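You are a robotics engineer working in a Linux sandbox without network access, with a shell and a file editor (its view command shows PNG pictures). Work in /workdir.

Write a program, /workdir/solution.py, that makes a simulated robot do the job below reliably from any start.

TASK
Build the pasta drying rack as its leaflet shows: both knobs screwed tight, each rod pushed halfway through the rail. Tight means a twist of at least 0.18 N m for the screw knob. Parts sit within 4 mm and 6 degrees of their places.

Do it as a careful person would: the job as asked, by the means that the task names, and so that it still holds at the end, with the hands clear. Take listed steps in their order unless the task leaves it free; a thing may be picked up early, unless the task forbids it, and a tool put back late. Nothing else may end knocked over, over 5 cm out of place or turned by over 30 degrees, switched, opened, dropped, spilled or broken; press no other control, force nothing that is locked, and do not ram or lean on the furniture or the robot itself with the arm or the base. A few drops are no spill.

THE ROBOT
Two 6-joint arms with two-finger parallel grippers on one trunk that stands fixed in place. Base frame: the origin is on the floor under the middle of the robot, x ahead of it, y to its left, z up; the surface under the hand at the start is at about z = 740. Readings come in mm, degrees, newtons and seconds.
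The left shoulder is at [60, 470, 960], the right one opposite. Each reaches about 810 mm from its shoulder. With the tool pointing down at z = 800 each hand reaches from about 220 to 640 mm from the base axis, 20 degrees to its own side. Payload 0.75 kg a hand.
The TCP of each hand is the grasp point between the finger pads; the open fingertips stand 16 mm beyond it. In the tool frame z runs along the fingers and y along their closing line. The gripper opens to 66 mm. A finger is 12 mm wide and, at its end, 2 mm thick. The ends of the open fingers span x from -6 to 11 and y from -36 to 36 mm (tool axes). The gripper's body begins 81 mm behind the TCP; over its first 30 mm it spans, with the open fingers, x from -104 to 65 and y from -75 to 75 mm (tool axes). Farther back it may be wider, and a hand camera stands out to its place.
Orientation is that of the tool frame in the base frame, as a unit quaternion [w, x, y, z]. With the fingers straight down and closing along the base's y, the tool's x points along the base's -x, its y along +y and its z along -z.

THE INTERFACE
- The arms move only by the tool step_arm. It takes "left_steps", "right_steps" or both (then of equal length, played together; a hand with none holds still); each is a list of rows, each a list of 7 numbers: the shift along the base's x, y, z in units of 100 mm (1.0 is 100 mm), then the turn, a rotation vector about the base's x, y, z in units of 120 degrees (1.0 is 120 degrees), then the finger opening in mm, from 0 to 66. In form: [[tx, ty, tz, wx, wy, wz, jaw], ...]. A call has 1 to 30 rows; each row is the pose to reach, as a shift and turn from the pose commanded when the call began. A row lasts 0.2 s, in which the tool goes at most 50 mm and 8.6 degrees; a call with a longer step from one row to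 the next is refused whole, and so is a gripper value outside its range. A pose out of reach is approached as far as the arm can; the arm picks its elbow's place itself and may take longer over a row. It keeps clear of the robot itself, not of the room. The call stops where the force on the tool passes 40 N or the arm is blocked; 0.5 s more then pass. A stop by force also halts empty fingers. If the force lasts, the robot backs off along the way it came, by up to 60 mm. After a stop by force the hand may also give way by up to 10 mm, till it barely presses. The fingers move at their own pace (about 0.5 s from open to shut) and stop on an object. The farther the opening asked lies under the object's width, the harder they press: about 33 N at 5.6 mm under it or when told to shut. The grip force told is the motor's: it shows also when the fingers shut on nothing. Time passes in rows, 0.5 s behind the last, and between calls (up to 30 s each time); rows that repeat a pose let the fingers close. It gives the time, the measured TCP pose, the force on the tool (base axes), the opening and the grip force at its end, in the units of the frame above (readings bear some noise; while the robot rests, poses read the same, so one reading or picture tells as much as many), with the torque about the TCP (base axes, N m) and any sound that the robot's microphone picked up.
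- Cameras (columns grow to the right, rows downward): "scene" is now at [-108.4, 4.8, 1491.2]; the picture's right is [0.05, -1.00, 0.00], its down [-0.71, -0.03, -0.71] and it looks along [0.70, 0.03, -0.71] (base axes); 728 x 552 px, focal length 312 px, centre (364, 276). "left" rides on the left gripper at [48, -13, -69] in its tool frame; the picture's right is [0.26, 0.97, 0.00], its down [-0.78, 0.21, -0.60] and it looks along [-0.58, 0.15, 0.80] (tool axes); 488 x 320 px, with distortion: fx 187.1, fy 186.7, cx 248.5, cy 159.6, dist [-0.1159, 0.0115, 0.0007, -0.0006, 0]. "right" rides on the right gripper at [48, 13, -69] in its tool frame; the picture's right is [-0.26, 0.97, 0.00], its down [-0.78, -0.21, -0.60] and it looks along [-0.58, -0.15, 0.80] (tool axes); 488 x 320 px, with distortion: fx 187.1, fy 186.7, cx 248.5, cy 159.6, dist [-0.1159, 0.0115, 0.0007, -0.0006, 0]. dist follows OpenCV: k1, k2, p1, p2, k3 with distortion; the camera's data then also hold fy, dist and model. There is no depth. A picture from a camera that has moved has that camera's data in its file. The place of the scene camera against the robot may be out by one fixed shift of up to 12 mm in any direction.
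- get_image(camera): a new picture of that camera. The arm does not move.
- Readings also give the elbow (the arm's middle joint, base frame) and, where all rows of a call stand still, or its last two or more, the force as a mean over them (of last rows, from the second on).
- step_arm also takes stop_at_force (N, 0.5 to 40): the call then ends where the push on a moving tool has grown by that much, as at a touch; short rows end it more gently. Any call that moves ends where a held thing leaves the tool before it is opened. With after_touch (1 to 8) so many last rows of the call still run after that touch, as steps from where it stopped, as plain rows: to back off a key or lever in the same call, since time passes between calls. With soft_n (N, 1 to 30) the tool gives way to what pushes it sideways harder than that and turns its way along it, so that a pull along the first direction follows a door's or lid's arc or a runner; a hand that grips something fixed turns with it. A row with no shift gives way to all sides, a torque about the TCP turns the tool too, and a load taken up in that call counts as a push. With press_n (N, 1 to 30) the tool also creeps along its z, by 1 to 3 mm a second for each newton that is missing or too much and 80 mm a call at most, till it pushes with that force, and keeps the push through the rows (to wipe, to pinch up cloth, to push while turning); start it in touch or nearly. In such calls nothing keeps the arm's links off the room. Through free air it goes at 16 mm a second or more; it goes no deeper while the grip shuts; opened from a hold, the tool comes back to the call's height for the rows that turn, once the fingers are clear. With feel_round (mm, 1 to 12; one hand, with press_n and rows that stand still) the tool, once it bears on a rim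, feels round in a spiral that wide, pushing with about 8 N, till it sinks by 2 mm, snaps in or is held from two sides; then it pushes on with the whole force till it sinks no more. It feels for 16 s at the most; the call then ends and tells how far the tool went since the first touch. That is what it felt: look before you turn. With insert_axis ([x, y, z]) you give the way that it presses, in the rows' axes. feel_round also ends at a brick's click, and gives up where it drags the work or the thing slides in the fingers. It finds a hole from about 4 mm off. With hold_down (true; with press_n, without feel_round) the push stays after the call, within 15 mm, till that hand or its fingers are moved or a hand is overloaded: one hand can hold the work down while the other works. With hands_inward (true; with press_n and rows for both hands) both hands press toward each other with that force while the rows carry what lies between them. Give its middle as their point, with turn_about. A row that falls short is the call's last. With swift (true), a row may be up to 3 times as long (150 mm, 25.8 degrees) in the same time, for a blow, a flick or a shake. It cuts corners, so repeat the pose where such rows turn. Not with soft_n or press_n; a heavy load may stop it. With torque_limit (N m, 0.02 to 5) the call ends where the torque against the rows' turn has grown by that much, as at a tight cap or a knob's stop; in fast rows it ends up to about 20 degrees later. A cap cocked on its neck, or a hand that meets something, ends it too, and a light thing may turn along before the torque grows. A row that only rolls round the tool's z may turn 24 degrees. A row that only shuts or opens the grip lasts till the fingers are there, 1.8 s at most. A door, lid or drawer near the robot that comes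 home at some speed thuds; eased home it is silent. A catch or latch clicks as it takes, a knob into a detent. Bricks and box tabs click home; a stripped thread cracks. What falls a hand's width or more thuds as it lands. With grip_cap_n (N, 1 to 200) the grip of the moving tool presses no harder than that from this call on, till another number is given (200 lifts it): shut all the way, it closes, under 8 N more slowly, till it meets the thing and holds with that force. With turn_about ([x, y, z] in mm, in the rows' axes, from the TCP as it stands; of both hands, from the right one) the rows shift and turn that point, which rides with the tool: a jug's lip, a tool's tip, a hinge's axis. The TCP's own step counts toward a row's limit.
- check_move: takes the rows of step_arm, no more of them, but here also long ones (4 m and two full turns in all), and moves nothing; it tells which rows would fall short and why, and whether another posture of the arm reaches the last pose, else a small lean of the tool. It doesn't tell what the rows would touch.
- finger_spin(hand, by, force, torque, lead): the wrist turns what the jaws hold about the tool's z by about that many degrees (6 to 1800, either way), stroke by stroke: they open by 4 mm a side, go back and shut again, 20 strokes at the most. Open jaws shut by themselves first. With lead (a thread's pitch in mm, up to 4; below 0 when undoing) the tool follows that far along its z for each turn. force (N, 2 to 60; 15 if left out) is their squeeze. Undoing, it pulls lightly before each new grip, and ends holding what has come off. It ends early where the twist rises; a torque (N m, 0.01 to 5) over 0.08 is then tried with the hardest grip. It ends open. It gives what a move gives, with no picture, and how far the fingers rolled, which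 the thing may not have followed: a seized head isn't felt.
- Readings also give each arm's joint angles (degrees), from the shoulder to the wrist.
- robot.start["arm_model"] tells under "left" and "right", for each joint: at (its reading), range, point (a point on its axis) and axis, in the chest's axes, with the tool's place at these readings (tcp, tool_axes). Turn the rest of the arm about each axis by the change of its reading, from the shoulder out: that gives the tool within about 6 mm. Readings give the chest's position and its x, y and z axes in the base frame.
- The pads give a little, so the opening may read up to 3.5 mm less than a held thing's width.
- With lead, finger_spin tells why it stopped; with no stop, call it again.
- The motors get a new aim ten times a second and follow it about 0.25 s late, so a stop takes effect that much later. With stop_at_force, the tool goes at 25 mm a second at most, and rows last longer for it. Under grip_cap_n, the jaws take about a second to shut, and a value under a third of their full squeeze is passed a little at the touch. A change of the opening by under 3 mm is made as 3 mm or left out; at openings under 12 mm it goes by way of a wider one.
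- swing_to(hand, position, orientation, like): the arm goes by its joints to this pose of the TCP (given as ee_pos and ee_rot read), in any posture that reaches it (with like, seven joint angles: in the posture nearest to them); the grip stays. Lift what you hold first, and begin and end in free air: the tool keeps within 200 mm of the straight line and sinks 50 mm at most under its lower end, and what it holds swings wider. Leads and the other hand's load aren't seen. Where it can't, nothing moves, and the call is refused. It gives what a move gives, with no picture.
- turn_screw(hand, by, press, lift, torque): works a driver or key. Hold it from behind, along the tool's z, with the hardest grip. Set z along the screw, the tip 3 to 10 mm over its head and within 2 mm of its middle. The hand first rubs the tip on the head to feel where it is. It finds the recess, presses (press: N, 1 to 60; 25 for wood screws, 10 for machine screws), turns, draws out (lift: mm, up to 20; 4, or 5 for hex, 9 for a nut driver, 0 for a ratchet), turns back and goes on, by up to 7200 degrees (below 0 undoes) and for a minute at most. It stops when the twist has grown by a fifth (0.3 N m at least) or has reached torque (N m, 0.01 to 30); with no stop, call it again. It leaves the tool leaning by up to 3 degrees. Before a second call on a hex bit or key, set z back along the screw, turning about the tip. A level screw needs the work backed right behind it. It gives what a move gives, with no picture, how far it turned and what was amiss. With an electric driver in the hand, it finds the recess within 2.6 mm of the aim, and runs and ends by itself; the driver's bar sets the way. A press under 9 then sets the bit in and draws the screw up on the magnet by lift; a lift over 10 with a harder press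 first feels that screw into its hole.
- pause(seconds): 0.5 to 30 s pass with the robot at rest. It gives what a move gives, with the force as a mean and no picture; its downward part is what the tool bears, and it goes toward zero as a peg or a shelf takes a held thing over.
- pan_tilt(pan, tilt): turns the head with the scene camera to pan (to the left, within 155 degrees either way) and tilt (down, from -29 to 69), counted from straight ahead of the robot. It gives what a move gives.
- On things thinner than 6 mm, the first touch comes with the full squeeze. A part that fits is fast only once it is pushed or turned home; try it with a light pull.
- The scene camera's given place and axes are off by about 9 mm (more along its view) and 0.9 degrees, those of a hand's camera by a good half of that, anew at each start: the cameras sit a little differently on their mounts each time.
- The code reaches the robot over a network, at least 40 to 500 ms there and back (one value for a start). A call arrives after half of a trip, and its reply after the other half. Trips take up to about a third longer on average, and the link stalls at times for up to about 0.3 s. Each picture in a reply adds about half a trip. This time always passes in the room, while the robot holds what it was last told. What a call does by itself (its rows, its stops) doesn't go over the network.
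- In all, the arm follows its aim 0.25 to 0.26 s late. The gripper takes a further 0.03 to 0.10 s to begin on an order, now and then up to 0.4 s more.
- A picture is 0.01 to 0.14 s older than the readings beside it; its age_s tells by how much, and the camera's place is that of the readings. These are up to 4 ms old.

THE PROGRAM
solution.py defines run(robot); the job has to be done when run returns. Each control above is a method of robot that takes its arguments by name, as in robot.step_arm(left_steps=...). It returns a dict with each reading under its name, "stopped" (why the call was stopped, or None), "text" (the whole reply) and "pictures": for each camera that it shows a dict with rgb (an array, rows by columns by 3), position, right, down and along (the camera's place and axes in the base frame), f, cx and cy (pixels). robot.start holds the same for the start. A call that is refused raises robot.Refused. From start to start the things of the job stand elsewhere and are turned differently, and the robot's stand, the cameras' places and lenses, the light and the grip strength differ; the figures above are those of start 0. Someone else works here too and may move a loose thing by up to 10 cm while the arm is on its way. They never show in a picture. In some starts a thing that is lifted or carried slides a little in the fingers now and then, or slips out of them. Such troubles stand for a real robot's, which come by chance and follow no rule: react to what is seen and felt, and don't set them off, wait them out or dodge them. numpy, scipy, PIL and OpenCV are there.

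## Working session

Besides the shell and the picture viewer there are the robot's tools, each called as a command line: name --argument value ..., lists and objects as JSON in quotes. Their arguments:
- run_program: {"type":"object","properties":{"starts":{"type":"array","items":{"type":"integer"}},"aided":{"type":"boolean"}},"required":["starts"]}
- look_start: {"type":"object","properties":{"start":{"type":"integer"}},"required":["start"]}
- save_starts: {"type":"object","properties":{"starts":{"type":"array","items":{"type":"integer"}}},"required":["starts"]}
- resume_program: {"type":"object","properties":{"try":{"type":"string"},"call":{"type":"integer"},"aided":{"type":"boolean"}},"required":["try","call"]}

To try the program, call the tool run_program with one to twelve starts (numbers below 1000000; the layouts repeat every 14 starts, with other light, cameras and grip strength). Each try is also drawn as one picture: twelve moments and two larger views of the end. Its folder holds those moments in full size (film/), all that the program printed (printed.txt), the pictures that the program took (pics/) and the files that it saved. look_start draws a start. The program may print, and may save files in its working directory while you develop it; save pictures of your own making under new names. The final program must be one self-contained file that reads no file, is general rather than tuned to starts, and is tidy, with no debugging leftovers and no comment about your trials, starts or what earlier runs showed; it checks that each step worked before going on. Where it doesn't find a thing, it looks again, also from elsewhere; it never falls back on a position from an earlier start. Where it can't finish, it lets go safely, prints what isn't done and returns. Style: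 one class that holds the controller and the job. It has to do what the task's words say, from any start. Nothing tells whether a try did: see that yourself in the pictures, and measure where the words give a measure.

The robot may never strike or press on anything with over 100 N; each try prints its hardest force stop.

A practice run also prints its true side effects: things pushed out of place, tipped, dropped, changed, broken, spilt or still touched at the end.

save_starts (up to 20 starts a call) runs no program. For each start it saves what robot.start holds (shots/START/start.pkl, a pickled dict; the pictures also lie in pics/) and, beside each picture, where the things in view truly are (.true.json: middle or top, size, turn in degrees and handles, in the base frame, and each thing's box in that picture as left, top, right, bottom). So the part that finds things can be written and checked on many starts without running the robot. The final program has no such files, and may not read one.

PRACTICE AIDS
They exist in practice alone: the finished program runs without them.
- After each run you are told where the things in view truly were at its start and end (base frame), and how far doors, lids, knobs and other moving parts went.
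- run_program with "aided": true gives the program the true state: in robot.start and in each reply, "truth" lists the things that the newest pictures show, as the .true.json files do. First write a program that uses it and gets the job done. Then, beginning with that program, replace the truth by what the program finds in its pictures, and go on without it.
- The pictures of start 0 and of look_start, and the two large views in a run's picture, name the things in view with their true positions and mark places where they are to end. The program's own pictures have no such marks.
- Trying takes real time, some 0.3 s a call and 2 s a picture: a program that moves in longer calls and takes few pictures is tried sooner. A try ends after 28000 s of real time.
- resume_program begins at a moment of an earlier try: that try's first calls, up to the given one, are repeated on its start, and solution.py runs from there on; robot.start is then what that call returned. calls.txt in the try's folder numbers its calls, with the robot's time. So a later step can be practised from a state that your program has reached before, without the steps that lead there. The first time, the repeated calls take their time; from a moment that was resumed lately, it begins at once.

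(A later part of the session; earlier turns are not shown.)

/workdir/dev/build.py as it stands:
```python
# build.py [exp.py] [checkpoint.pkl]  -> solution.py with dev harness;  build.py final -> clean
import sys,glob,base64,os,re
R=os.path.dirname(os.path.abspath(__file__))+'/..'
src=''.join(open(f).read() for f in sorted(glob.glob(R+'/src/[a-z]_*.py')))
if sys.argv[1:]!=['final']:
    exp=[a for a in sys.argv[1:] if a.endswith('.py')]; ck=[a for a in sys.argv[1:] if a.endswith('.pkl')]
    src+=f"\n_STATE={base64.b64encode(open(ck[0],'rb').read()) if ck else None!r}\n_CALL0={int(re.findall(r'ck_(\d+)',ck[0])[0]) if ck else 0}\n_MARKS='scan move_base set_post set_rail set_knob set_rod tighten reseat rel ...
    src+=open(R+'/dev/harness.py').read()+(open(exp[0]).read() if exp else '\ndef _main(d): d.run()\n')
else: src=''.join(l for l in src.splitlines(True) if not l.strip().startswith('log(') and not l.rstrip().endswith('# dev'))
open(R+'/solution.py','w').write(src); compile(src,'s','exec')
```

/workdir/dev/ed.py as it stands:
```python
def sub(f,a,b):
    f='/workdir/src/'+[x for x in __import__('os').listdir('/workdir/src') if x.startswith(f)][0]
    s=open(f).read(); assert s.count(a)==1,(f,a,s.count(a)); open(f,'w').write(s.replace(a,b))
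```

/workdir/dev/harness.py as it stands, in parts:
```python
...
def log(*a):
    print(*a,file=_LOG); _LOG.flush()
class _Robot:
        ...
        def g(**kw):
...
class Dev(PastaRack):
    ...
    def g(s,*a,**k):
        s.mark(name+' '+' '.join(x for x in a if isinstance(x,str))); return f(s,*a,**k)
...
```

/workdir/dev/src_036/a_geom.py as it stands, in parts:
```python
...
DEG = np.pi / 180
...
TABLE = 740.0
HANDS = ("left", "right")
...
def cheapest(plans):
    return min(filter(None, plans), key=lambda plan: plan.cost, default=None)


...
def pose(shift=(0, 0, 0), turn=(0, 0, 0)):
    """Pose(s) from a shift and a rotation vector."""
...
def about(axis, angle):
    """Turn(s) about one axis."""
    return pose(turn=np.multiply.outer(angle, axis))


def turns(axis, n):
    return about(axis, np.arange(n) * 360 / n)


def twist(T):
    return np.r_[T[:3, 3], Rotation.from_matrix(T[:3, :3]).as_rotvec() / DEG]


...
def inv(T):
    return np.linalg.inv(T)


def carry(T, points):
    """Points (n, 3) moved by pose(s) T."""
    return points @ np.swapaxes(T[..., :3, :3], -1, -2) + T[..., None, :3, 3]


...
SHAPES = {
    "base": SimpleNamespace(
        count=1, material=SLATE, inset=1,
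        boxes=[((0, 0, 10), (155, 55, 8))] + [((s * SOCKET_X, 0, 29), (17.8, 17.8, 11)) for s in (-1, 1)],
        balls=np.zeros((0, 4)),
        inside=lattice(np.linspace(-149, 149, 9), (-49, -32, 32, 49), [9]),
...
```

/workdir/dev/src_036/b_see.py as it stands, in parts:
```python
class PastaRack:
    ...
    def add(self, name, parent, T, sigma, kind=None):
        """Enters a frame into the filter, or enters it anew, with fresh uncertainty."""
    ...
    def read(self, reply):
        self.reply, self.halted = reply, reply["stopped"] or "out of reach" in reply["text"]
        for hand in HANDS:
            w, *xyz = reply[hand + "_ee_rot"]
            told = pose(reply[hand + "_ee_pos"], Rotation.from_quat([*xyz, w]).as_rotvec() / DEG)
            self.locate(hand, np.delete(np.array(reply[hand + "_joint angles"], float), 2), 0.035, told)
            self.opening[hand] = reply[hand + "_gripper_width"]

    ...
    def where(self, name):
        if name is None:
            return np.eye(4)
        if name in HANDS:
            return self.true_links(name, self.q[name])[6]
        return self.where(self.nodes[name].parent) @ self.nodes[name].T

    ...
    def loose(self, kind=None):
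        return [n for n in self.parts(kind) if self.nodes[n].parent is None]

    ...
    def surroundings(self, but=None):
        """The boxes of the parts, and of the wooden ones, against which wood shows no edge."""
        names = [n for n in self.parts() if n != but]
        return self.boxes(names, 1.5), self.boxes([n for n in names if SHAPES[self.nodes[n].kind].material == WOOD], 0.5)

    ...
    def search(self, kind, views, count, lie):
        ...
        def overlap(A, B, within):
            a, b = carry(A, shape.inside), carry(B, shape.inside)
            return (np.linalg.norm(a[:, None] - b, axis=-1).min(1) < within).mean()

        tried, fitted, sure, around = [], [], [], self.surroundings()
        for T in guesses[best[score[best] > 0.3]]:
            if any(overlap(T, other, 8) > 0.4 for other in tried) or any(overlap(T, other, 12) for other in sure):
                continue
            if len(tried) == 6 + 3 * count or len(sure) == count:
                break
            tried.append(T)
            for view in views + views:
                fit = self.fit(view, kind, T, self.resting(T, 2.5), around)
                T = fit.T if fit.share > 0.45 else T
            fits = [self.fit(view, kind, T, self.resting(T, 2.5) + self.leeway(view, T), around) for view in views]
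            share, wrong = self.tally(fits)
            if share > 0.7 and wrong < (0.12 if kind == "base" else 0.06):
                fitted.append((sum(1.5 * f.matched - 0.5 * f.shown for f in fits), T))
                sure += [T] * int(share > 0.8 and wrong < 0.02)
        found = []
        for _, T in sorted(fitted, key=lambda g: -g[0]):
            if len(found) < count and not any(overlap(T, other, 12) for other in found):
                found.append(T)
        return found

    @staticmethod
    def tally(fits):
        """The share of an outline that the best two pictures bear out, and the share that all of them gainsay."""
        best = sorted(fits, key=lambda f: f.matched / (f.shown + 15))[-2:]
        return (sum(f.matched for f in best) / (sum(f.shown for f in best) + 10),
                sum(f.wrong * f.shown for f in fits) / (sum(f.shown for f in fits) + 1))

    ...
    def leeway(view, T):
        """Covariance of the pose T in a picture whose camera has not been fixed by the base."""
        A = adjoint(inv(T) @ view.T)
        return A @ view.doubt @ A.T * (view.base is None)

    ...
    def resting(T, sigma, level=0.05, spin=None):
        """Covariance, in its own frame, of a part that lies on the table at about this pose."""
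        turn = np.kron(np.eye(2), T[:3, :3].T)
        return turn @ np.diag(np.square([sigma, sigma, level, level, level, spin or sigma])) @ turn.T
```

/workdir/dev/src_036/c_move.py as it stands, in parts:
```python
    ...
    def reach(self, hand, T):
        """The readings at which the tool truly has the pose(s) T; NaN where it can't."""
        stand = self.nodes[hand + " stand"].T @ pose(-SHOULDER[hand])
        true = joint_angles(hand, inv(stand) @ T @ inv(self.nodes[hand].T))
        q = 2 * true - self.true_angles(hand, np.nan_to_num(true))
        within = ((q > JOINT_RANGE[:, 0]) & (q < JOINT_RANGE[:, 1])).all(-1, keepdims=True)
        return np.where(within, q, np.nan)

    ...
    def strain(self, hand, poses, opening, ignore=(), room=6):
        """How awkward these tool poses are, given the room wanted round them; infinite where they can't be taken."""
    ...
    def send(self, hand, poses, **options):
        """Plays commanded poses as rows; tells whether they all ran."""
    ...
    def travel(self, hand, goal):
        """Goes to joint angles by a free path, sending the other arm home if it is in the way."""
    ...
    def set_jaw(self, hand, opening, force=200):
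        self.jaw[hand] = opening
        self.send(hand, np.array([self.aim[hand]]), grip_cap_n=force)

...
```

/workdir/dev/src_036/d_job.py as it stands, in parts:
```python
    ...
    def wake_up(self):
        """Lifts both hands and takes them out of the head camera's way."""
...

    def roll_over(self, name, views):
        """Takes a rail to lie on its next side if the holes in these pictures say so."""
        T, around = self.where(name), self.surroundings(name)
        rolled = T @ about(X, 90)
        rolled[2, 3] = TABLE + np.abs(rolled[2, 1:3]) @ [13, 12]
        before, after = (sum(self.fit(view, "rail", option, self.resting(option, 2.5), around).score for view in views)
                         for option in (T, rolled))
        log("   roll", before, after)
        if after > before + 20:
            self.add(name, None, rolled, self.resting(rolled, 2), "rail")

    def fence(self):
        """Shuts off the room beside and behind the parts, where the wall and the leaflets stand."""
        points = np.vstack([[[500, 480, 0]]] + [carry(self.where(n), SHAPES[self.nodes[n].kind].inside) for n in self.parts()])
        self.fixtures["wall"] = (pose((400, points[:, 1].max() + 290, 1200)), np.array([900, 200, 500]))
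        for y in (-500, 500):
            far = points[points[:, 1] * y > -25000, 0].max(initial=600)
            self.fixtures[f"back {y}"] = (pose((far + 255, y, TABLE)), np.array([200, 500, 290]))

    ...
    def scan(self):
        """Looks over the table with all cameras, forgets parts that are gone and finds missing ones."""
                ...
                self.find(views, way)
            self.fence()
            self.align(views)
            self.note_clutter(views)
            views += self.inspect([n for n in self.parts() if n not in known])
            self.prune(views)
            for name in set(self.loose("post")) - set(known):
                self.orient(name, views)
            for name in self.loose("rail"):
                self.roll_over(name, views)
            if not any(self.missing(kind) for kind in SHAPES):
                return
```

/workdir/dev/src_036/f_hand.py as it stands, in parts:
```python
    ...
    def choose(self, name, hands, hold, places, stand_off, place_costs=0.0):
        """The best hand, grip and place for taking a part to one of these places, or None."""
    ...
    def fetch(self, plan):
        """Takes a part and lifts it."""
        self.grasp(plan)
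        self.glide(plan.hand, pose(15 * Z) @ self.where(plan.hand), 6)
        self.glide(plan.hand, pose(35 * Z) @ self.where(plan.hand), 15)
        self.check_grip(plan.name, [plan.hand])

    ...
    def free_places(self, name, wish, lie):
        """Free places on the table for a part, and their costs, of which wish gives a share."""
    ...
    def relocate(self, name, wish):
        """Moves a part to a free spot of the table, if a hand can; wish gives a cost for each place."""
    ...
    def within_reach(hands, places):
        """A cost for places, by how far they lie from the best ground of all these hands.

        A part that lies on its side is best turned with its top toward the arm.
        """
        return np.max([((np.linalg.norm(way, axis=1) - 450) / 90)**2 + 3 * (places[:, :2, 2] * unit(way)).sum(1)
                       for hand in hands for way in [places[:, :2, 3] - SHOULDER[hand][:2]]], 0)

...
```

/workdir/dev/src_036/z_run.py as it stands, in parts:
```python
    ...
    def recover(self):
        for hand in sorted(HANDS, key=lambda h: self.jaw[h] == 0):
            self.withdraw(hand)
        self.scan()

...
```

View /workdir/dev/m.png

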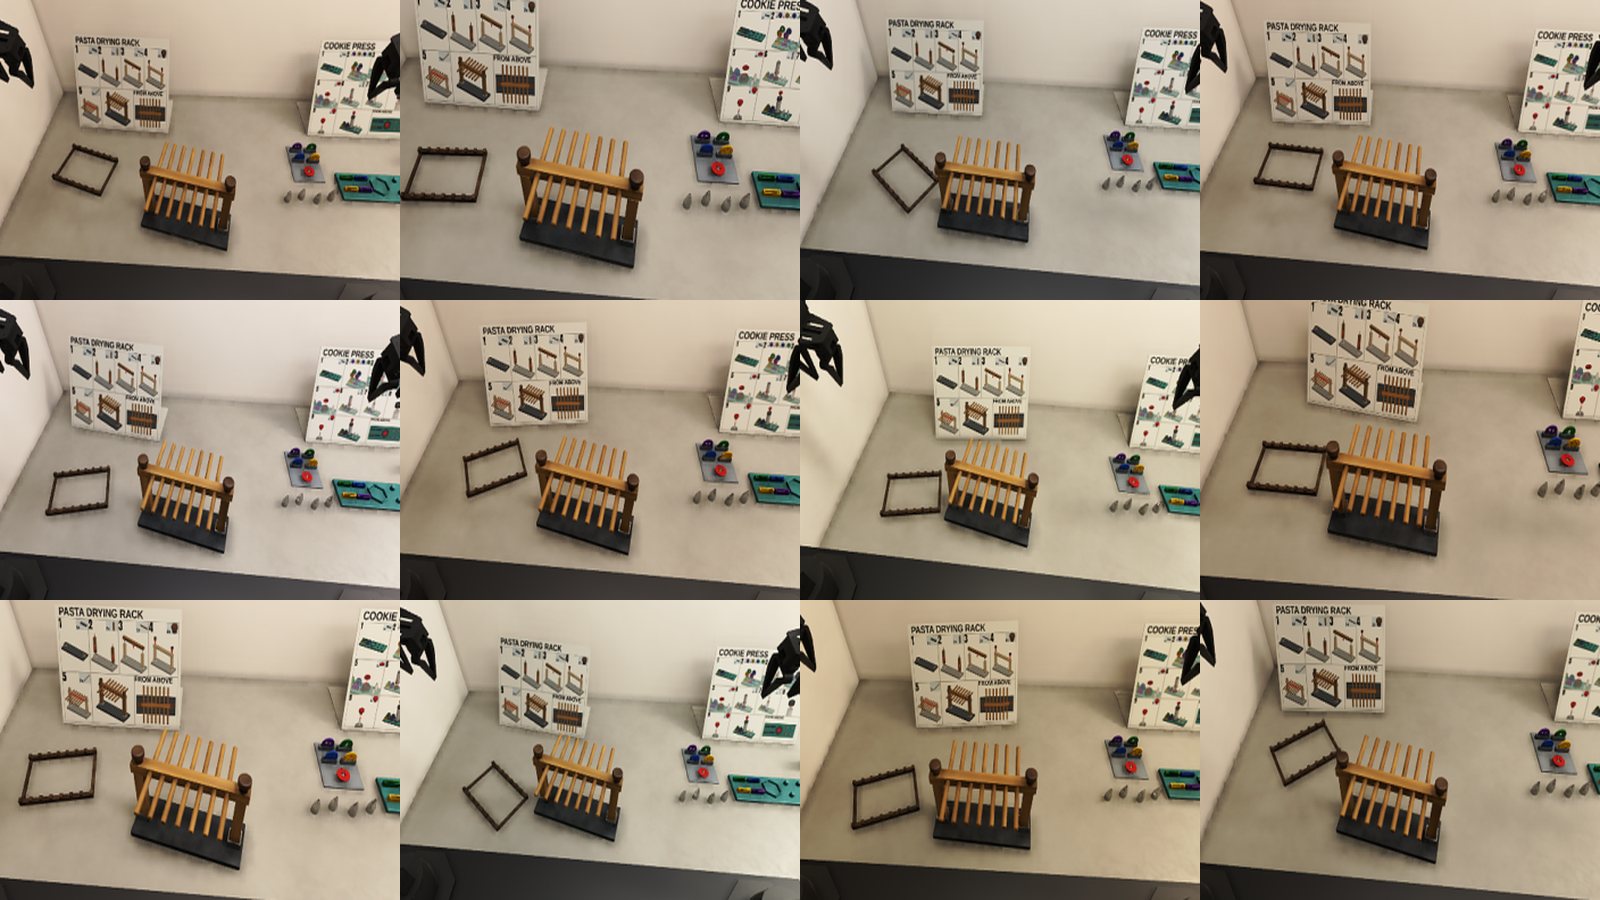

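```bash
cd /workdir/dev; cat > p.py <<'E'
from ed import sub
import re
s=open('../src/d_job.py').read()
a=s.index('    def roll_over(self'); b=s.index('    def fence(self)')
s=s[:a]+'''    def check_lie(self, name, views):
        """Takes a rail or knob to lie in whichever of its ways these pictures bear out best; from afar they look alike."""
        kind, now, around = self.nodes[name].kind, self.where(name), self.surroundings(name)
        middle = SHAPES[kind].inside.mean(0, keepdims=True)
        headings = turns(Z, 8) if kind == "knob" else about(Z, [np.arctan2(now[1, 0], now[0, 0]) / DEG])
        options = [pose((carry(now, middle) - carry(T, middle))[0] * [1, 1, 0] + TABLE * Z) @ T
                   for lie in SHAPES[kind].lies for T in headings[:1 if abs(lie[2, 2]) == 1 else None] @ lie]
        rated = [self.polish(kind, T, views, around) for T in [now] + options]
        log("   lie", name, [(round(r.T[2, 2], 1), round(r.worth), round(r.share, 2), round(r.wrong, 2)) for r in rated])
        best = max(rated, key=lambda option: option.worth)
        if best.worth > rated[0].worth + 10 and best.T[:3, 2] @ now[:3, 2] < 0.9:
            self.add(name, None, best.T, self.resting(best.T, 2), kind)

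'''+s[b:]
open('../src/d_job.py','w').write(s)
sub('d','''            for name in self.loose("rail"):
                self.roll_over(name, views)
''','''            for name in self.loose("rail") + self.loose("knob"):
                self.check_lie(name, views)
''')
sub('b','''            for view in views + views:
                fit = self.fit(view, kind, T, self.resting(T, 2.5), around)
                T = fit.T if fit.share > 0.45 else T
            fits = [self.fit(view, kind, T, self.resting(T, 2.5) + self.leeway(view, T), around) for view in views]
            share, wrong = self.tally(fits)
            if share > 0.7 and wrong < (0.12 if kind == "base" else 0.06):
                fitted.append((sum(1.5 * f.matched - 0.5 * f.shown for f in fits), T))
                sure += [T] * int(share > 0.8 and wrong < 0.02)
        found = []
        for _, T in sorted(fitted, key=lambda g: -g[0]):
            if len(found) < count and not any(overlap(T, other, 12) for other in found):
                found.append(T)
        return found
''','''            option = self.polish(kind, T, views, around)
            if option.share > 0.7 and option.wrong < (0.12 if kind == "base" else 0.06):
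                fitted.append(option)
                sure += [option.T] * int(option.share > 0.8 and option.wrong < 0.02)
        found = []
        for option in sorted(fitted, key=lambda option: -option.worth):
            if len(found) < count and not any(overlap(option.T, other, 12) for other in found):
                found.append(option.T)
        return found

    def polish(self, kind, T, views, surroundings):
        """Improves a guess at the pose of a part on the table with these pictures, and rates it."""
        for view in views + views:
            fit = self.fit(view, kind, T, self.resting(T, 2.5), surroundings)
            T = fit.T if fit.share > 0.45 else T
        fits = [self.fit(view, kind, T, self.resting(T, 2.5) + self.leeway(view, T), surroundings) for view in views]
        share, wrong = self.tally(fits)
        return SimpleNamespace(T=T, share=share, wrong=wrong, worth=sum(1.5 * f.matched - 0.5 * f.shown for f in fits))
''')
E
python3 p.py; cat > e14.py <<'E'
def _main(d):
    r=np.random.default_rng(int(abs(d.reply['left_ee_pos'][0]*1000+d.reply['right_ee_pos'][1]*10)))
    d.wake_up(); d.scan()
    h=SHAPES['knob'].holds[0]
    for k in range(3):
        try:
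            ups=[n for n in d.loose('knob') if d.where(n)[2,2]>.9]
            plan=cheapest(d.choose(n,HANDS,h,(pose(60*Z)@d.where(n))[None],45*Z) for n in ups)
            if not plan: break
            name,hand=plan.name,plan.hand
            d.fetch(plan)
            places,costs=d.free_places(name,lambda p:d.within_reach([hand],p),pose())
            tilt=r.uniform(125,165) if k!=1 else r.uniform(50,110)
            while True:
                T=pose([0,0,r.uniform(45,60)])@np.repeat(places[:25],24,0)@np.tile(turns(Z,24),(25,1,1))
                T=T@about(Y,tilt)@about(Z,r.uniform(0,360,len(T)))
                c=d.strain(hand,T@inv(d.nodes[name].T),50)
                if np.isfinite(c.min()): break
                tilt-=8
            d.travel(hand,d.reach(hand,T[c.argmin()]@inv(d.nodes[name].T)))
            log('FORCED DROP',name,tilt,twist(d.where(name)))
            d.set_jaw(hand,d.opening[hand]+10); d.send(hand,np.array([d.aim[hand]]*5)); d.set_jaw(hand,0)
            d.recover()
            for j in range(4):
                bad=[n for n in d.loose('knob') if d.where(n)[2,2]<.9]
                log('STATE',{n:round(d.where(n)[2,2],2) for n in d.loose('knob')})
                if not bad: break
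                try:
                    if not d.relocate(bad[0],lambda p:d.within_reach(HANDS,p)): log('NO PLAN'); break
                except Setback as e:
                    log('SETBACK',e); d.recover()
        except Setback as e:
            log('SETBACK',e); d.recover()
E
cd ..; python3 dev/build.py dev/e14.py; df -h /workdir | tail -1
```

```text
/dev/vda        252G   13G   69G  16% /
```

run_program --starts '[161,163,164,166,168,170]'

```text
start 161: the program ran to its end; ended at 1303 s after 481 calls; force stops 0; side effects: none; picture: runs/037_start161/film.png
truly, at the start (base frame, mm): slate base middle [374.0, 171.0, 760.0], turned -93.0 degrees; square post middle [483.0, -61.0, 832.0], turned -120.0 degrees; square post middle [713.0, 99.0, 832.0], turned -83.0 degrees; drilled rail middle [447.0, -162.0, 752.0], turned -11.0 degrees; drying rod middle [476.0, 555.0, 758.0], turned -87.0 degrees; drying rod middle [478.0, 525.0, 758.0], turned -87.0 degrees; drying rod middle [479.0, 495.0, 758.0], turned -87.0 degrees; drying rod middle [480.0, 465.0, 758.0], turned -87.0 degrees; drying rod middle [482.0, 435.0, 758.0], turned -87.0 degrees; drying rod middle [483.0, 405.0, 758.0], turned -87.0 degrees; drying rod middle [484.0, 375.0, 758.0], turned -87.0 degrees; screw knob middle [500.0, 34.0, 754.0], turned -113.0 degrees; screw knob middle [507.0, 263.0, 754.0], turned 32.0 degrees; rod rest middle [480.0, 467.0, 749.0], turned -87.0 degrees; icing nozzle middle [445.0, -260.0, 760.0], turned -90.0 degrees; icing nozzle middle [457.0, -315.0, 760.0], turned -90.0 degrees
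truly, at the end (base frame, mm): slate base middle [374.0, 171.0, 760.0], turned -93.0 degrees; square post middle [483.0, -61.0, 832.0], turned -120.0 degrees; square post middle [713.0, 99.0, 832.0], turned -83.0 degrees; drilled rail middle [447.0, -162.0, 752.0], turned -11.0 degrees; drying rod middle [476.0, 555.0, 758.0], turned -87.0 degrees; drying rod middle [478.0, 525.0, 758.0], turned -87.0 degrees; drying rod middle [479.0, 495.0, 758.0], turned -87.0 degrees; drying rod middle [480.0, 465.0, 758.0], turned -87.0 degrees; drying rod middle [482.0, 435.0, 758.0], turned -87.0 degrees; drying rod middle [483.0, 405.0, 758.0], turned -87.0 degrees; drying rod middle [484.0, 375.0, 758.0], turned -87.0 degrees; screw knob middle [586.0, 250.0, 756.0], turned -77.0 degrees; screw knob middle [586.0, 196.0, 756.0], turned 119.0 degrees; icing nozzle middle [457.0, -425.0, 760.0], turned -90.0 degrees; icing nozzle middle [445.0, -370.0, 760.0], turned -90.0 degrees; icing nozzle middle [457.0, -315.0, 760.0], turned -90.0 degrees
real 2011 cpu 458

start 163: the program ran to its end; ended at 899 s after 339 calls; force stops 0; side effects: none; picture: runs/037_start163/film.png
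truly, at the start (base frame, mm): slate base middle [449.0, 97.0, 760.0], turned 97.0 degrees; square post middle [642.0, -38.0, 832.0], turned -100.0 degrees; square post middle [701.0, -70.0, 832.0], turned -90.0 degrees; drilled rail middle [521.0, -214.0, 752.0], turned -1.0 degrees; drying rod middle [509.0, 488.0, 758.0], turned -92.0 degrees; drying rod middle [508.0, 458.0, 758.0], turned -92.0 degrees; drying rod middle [507.0, 428.0, 758.0], turned -92.0 degrees; drying rod middle [506.0, 398.0, 758.0], turned -92.0 degrees; drying rod middle [504.0, 368.0, 758.0], turned -92.0 degrees; drying rod middle [503.0, 338.0, 758.0], turned -92.0 degrees; drying rod middle [502.0, 308.0, 758.0], turned -92.0 degrees; screw knob middle [518.0, -335.0, 754.0], turned 143.0 degrees; screw knob middle [617.0, -114.0, 754.0], turned 43.0 degrees; rod rest middle [506.0, 399.0, 749.0], turned -92.0 degrees; icing nozzle middle [445.0, -360.0, 760.0], turned -90.0 degrees
truly, at the end (base frame, mm): slate base middle [449.0, 97.0, 760.0], turned 97.0 degrees; square post middle [642.0, -38.0, 832.0], turned -100.0 degrees; square post middle [701.0, -70.0, 832.0], turned -90.0 degrees; drilled rail middle [521.0, -214.0, 752.0], turned -1.0 degrees; drying rod middle [509.0, 488.0, 758.0], turned -92.0 degrees; drying rod middle [508.0, 458.0, 758.0], turned -92.0 degrees; drying rod middle [507.0, 428.0, 758.0], turned -92.0 degrees; drying rod middle [506.0, 398.0, 758.0], turned -92.0 degrees; drying rod middle [504.0, 368.0, 758.0], turned -92.0 degrees; drying rod middle [503.0, 338.0, 758.0], turned -92.0 degrees; drying rod middle [502.0, 308.0, 758.0], turned -92.0 degrees; screw knob middle [246.0, -40.0, 756.0], turned -107.0 degrees; screw knob middle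 [309.0, 9.0, 754.0], turned 91.0 degrees; icing nozzle middle [445.0, -360.0, 760.0], turned -90.0 degrees; icing nozzle middle [457.0, -415.0, 760.0], turned -90.0 degrees; rod rest middle [506.0, 399.0, 749.0], turned -92.0 degrees
real 1506 cpu 291

start 164: the program ran to its end; ended at 789 s after 295 calls; force stops 0; side effects: none; picture: runs/037_start164/film.png
truly, at the start (base frame, mm): slate base middle [553.0, 3.0, 760.0], turned 180.0 degrees; square post middle [449.0, -108.0, 832.0], turned -113.0 degrees; square post middle [710.0, -131.0, 832.0], turned -124.0 degrees; drilled rail middle [587.0, -253.0, 752.0], turned 176.0 degrees; drying rod middle [415.0, 514.0, 758.0], turned -78.0 degrees; drying rod middle [422.0, 485.0, 758.0], turned -78.0 degrees; drying rod middle [428.0, 456.0, 758.0], turned -78.0 degrees; drying rod middle [434.0, 426.0, 758.0], turned -78.0 degrees; drying rod middle [440.0, 397.0, 758.0], turned -78.0 degrees; drying rod middle [446.0, 368.0, 758.0], turned -78.0 degrees; drying rod middle [453.0, 338.0, 758.0], turned -78.0 degrees; screw knob middle [298.0, -79.0, 754.0], turned -176.0 degrees; screw knob middle [569.0, 145.0, 754.0], turned -148.0 degrees; rod rest middle [434.0, 428.0, 749.0], turned -78.0 degrees; icing nozzle middle [445.0, -360.0, 760.0], turned -90.0 degrees
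truly, at the end (base frame, mm): slate base middle [553.0, 3.0, 760.0], turned 180.0 degrees; square post middle [449.0, -108.0, 832.0], turned -113.0 degrees; square post middle [710.0, -131.0, 832.0], turned -124.0 degrees; drilled rail middle [587.0, -253.0, 752.0], turned 176.0 degrees; drying rod middle [415.0, 514.0, 758.0], turned -78.0 degrees; drying rod middle [422.0, 485.0, 758.0], turned -78.0 degrees; drying rod middle [428.0, 456.0, 758.0], turned -78.0 degrees; drying rod middle [434.0, 426.0, 758.0], turned -78.0 degrees; drying rod middle [440.0, 397.0, 758.0], turned -78.0 degrees; drying rod middle [446.0, 368.0, 758.0], turned -78.0 degrees; drying rod middle [453.0, 338.0, 758.0], turned -78.0 degrees; screw knob middle [242.0, -127.0, 756.0], turned -149.0 degrees; screw knob middle [389.0, 240.0, 754.0], turned -51.0 degrees; icing nozzle middle [457.0, -415.0, 760.0], turned -90.0 degrees; icing nozzle middle [445.0, -470.0, 760.0], turned -90.0 degrees; icing nozzle middle [445.0, -360.0, 760.0], turned -90.0 degrees
real 1244 cpu 246

start 166: the program ran to its end; ended at 848 s after 329 calls; force stops 0; side effects: none; picture: runs/037_start166/film.png
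truly, at the start (base frame, mm): slate base middle [486.0, -13.0, 760.0], turned 30.0 degrees; square post middle [489.0, -200.0, 832.0], turned -82.0 degrees; square post middle [655.0, -230.0, 832.0], turned -125.0 degrees; drilled rail middle [590.0, -289.0, 752.0], turned 4.0 degrees; drying rod middle [412.0, 409.0, 758.0], turned -81.0 degrees; drying rod middle [417.0, 380.0, 758.0], turned -81.0 degrees; drying rod middle [422.0, 350.0, 758.0], turned -81.0 degrees; drying rod middle [426.0, 320.0, 758.0], turned -81.0 degrees; drying rod middle [431.0, 291.0, 758.0], turned -81.0 degrees; drying rod middle [436.0, 261.0, 758.0], turned -81.0 degrees; drying rod middle [441.0, 232.0, 758.0], turned -81.0 degrees; screw knob middle [590.0, -424.0, 754.0], turned 156.0 degrees; screw knob middle [455.0, -355.0, 754.0], turned 161.0 degrees; rod rest middle [426.0, 322.0, 749.0], turned -81.0 degrees; icing nozzle middle [445.0, -460.0, 760.0], turned -90.0 degrees
truly, at the end (base frame, mm): slate base middle [486.0, -13.0, 760.0], turned 30.0 degrees; square post middle [489.0, -200.0, 832.0], turned -82.0 degrees; square post middle [655.0, -230.0, 832.0], turned -125.0 degrees; drilled rail middle [600.0, -289.0, 752.0], turned 4.0 degrees; drying rod middle [412.0, 409.0, 758.0], turned -81.0 degrees; drying rod middle [417.0, 380.0, 758.0], turned -81.0 degrees; drying rod middle [422.0, 350.0, 758.0], turned -81.0 degrees; drying rod middle [426.0, 320.0, 758.0], turned -81.0 degrees; drying rod middle [431.0, 291.0, 758.0], turned -81.0 degrees; drying rod middle [436.0, 261.0, 758.0], turned -81.0 degrees; drying rod middle [441.0, 232.0, 758.0], turned -81.0 degrees; screw knob middle [435.0, -493.0, 754.0], turned -88.0 degrees; screw knob middle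 [322.0, -172.0, 754.0], turned 3.0 degrees; icing nozzle middle [445.0, -460.0, 760.0], turned -90.0 degrees; icing nozzle middle [454.0, -521.0, 760.0], turned -84.0 degrees; rod rest middle [426.0, 322.0, 749.0], turned -81.0 degrees
real 1409 cpu 283

start 168: the program ran to its end; ended at 822 s after 312 calls; force stops 0; side effects: none; picture: runs/037_start168/film.png
truly, at the start (base frame, mm): slate base middle [381.0, 98.0, 760.0], turned 124.0 degrees; square post middle [473.0, -149.0, 832.0], turned -120.0 degrees; square post middle [626.0, -43.0, 832.0], turned -69.0 degrees; drilled rail middle [549.0, -213.0, 752.0], turned -179.0 degrees; drying rod middle [476.0, 519.0, 758.0], turned -80.0 degrees; drying rod middle [481.0, 489.0, 758.0], turned -80.0 degrees; drying rod middle [487.0, 460.0, 758.0], turned -80.0 degrees; drying rod middle [492.0, 430.0, 758.0], turned -80.0 degrees; drying rod middle [497.0, 401.0, 758.0], turned -80.0 degrees; drying rod middle [502.0, 371.0, 758.0], turned -80.0 degrees; drying rod middle [508.0, 342.0, 758.0], turned -80.0 degrees; screw knob middle [580.0, -296.0, 754.0], turned -12.0 degrees; screw knob middle [588.0, 80.0, 754.0], turned 60.0 degrees; rod rest middle [492.0, 432.0, 749.0], turned -80.0 degrees
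truly, at the end (base frame, mm): slate base middle [381.0, 98.0, 760.0], turned 124.0 degrees; square post middle [473.0, -149.0, 832.0], turned -120.0 degrees; square post middle [626.0, -43.0, 832.0], turned -69.0 degrees; drilled rail middle [549.0, -213.0, 752.0], turned -179.0 degrees; drying rod middle [476.0, 519.0, 758.0], turned -80.0 degrees; drying rod middle [481.0, 489.0, 758.0], turned -80.0 degrees; drying rod middle [487.0, 460.0, 758.0], turned -80.0 degrees; drying rod middle [492.0, 430.0, 758.0], turned -80.0 degrees; drying rod middle [497.0, 401.0, 758.0], turned -80.0 degrees; drying rod middle [502.0, 371.0, 758.0], turned -80.0 degrees; drying rod middle [508.0, 342.0, 758.0], turned -80.0 degrees; screw knob middle [298.0, -96.0, 754.0], turned -159.0 degrees; screw knob middle [495.0, 230.0, 754.0], turned -10.0 degrees; icing nozzle middle [457.0, -415.0, 760.0], turned -90.0 degrees; icing nozzle middle [445.0, -470.0, 760.0], turned -90.0 degrees; icing nozzle middle [445.0, -360.0, 760.0], turned -90.0 degrees
real 1278 cpu 201

start 170: the program ran to its end; ended at 808 s after 308 calls; force stops 0; side effects: none; picture: runs/037_start170/film.png
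truly, at the start (base frame, mm): slate base middle [473.0, -69.0, 760.0], turned 176.0 degrees; square post middle [579.0, -178.0, 832.0], turned -87.0 degrees; square post middle [698.0, -142.0, 832.0], turned -91.0 degrees; drilled rail middle [671.0, -256.0, 752.0], turned -4.0 degrees; drying rod middle [383.0, 453.0, 758.0], turned -71.0 degrees; drying rod middle [393.0, 425.0, 758.0], turned -71.0 degrees; drying rod middle [402.0, 397.0, 758.0], turned -71.0 degrees; drying rod middle [412.0, 368.0, 758.0], turned -71.0 degrees; drying rod middle [421.0, 340.0, 758.0], turned -71.0 degrees; drying rod middle [431.0, 311.0, 758.0], turned -71.0 degrees; drying rod middle [441.0, 283.0, 758.0], turned -71.0 degrees; screw knob middle [424.0, 46.0, 754.0], turned 103.0 degrees; screw knob middle [324.0, -195.0, 754.0], turned -35.0 degrees; rod rest middle [411.0, 370.0, 749.0], turned -71.0 degrees; icing nozzle middle [445.0, -410.0, 760.0], turned -90.0 degrees; icing nozzle middle [457.0, -465.0, 760.0], turned -90.0 degrees
truly, at the end (base frame, mm): slate base middle [473.0, -69.0, 760.0], turned 176.0 degrees; square post middle [579.0, -178.0, 832.0], turned -87.0 degrees; square post middle [698.0, -142.0, 832.0], turned -91.0 degrees; drilled rail middle [671.0, -256.0, 752.0], turned -4.0 degrees; drying rod middle [383.0, 453.0, 758.0], turned -71.0 degrees; drying rod middle [393.0, 425.0, 758.0], turned -71.0 degrees; drying rod middle [402.0, 397.0, 758.0], turned -71.0 degrees; drying rod middle [412.0, 368.0, 758.0], turned -71.0 degrees; drying rod middle [421.0, 340.0, 758.0], turned -71.0 degrees; drying rod middle [431.0, 311.0, 758.0], turned -71.0 degrees; drying rod middle [441.0, 283.0, 758.0], turned -71.0 degrees; screw knob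 middle [300.0, 33.0, 755.0], turned 85.0 degrees; screw knob middle [540.0, -201.0, 754.0], turned -22.0 degrees; icing nozzle middle [445.0, -410.0, 760.0], turned -90.0 degrees; icing nozzle middle [457.0, -465.0, 760.0], turned -90.0 degrees; rod rest middle [411.0, 370.0, 749.0], turned -71.0 degrees
real 1364 cpu 274
```

```bash
cd /workdir; ls; ls dev | head -100; ls runs | tail -30; cmp solution.py dev/final_036.py; wc -l dev/final_036.py
```

```text
dev
pics
runs
shots
solution.py
src
start0
all0.png
all1.png
ba.py
build.py
cal.pkl
cal2.pkl
cand0.pkl
cand1.pkl
carve.pkl
crop.py
e1.py
e10.py
e11.py
e12.py
e13.py
e14.py
e2.py
e3.py
e4.py
e5.py
e6.py
e7.py
e8.py
e9.py
ed.py
final_036.py
fingers.pkl
fr.py
fr2.py
g0.png
g11.png
g7.png
harness.py
ins.py
kin.py
lg.sh
lib0.py
lib1.py
m.png
m2.png
m3.png
m33.png
m34.png
m35.png
m40.png
meas.pkl
mont.py
o1
o1.txt
o2
o2.txt
off.py
old
p.py
p1.py
p2.py
proto.py
q.py
rep.py
rep_11_8.pkl
rep_8_11.pkl
rep_8_7.pkl
rep_9_0.pkl
rep_9_13.pkl
rep_9_3.pkl
rep_9_5.pkl
resume.py
ro.py
rp.py
sf.py
sil.pkl
sm.sh
src_020
src_022
src_023
src_024
src_025
src_028
src_030
src_036
state0.pkl
state11.pkl
state7.pkl
t1.py
t10.py
t11.py
t12.py
t13.py
t14.py
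t15.py
t16.py
t17.py
t18.py
t19.py
t2.py
t20.py
t21.py
t22.py
t23.py
t24.py
030_start156
030_start157
030_start158
030_start159
031_start154
032_start154
033_start148
033_start151
033_start155
034_start148
034_start151
035_start151
036_start160
036_start161
036_start162
036_start163
036_start164
036_start165
036_start166
036_start167
036_start168
036_start169
036_start170
036_start171
037_start161
037_start163
037_start164
037_start166
037_start168
037_start170
solution.py dev/final_036.py differ: byte 32973, line 671
1935 dev/final_036.py
```

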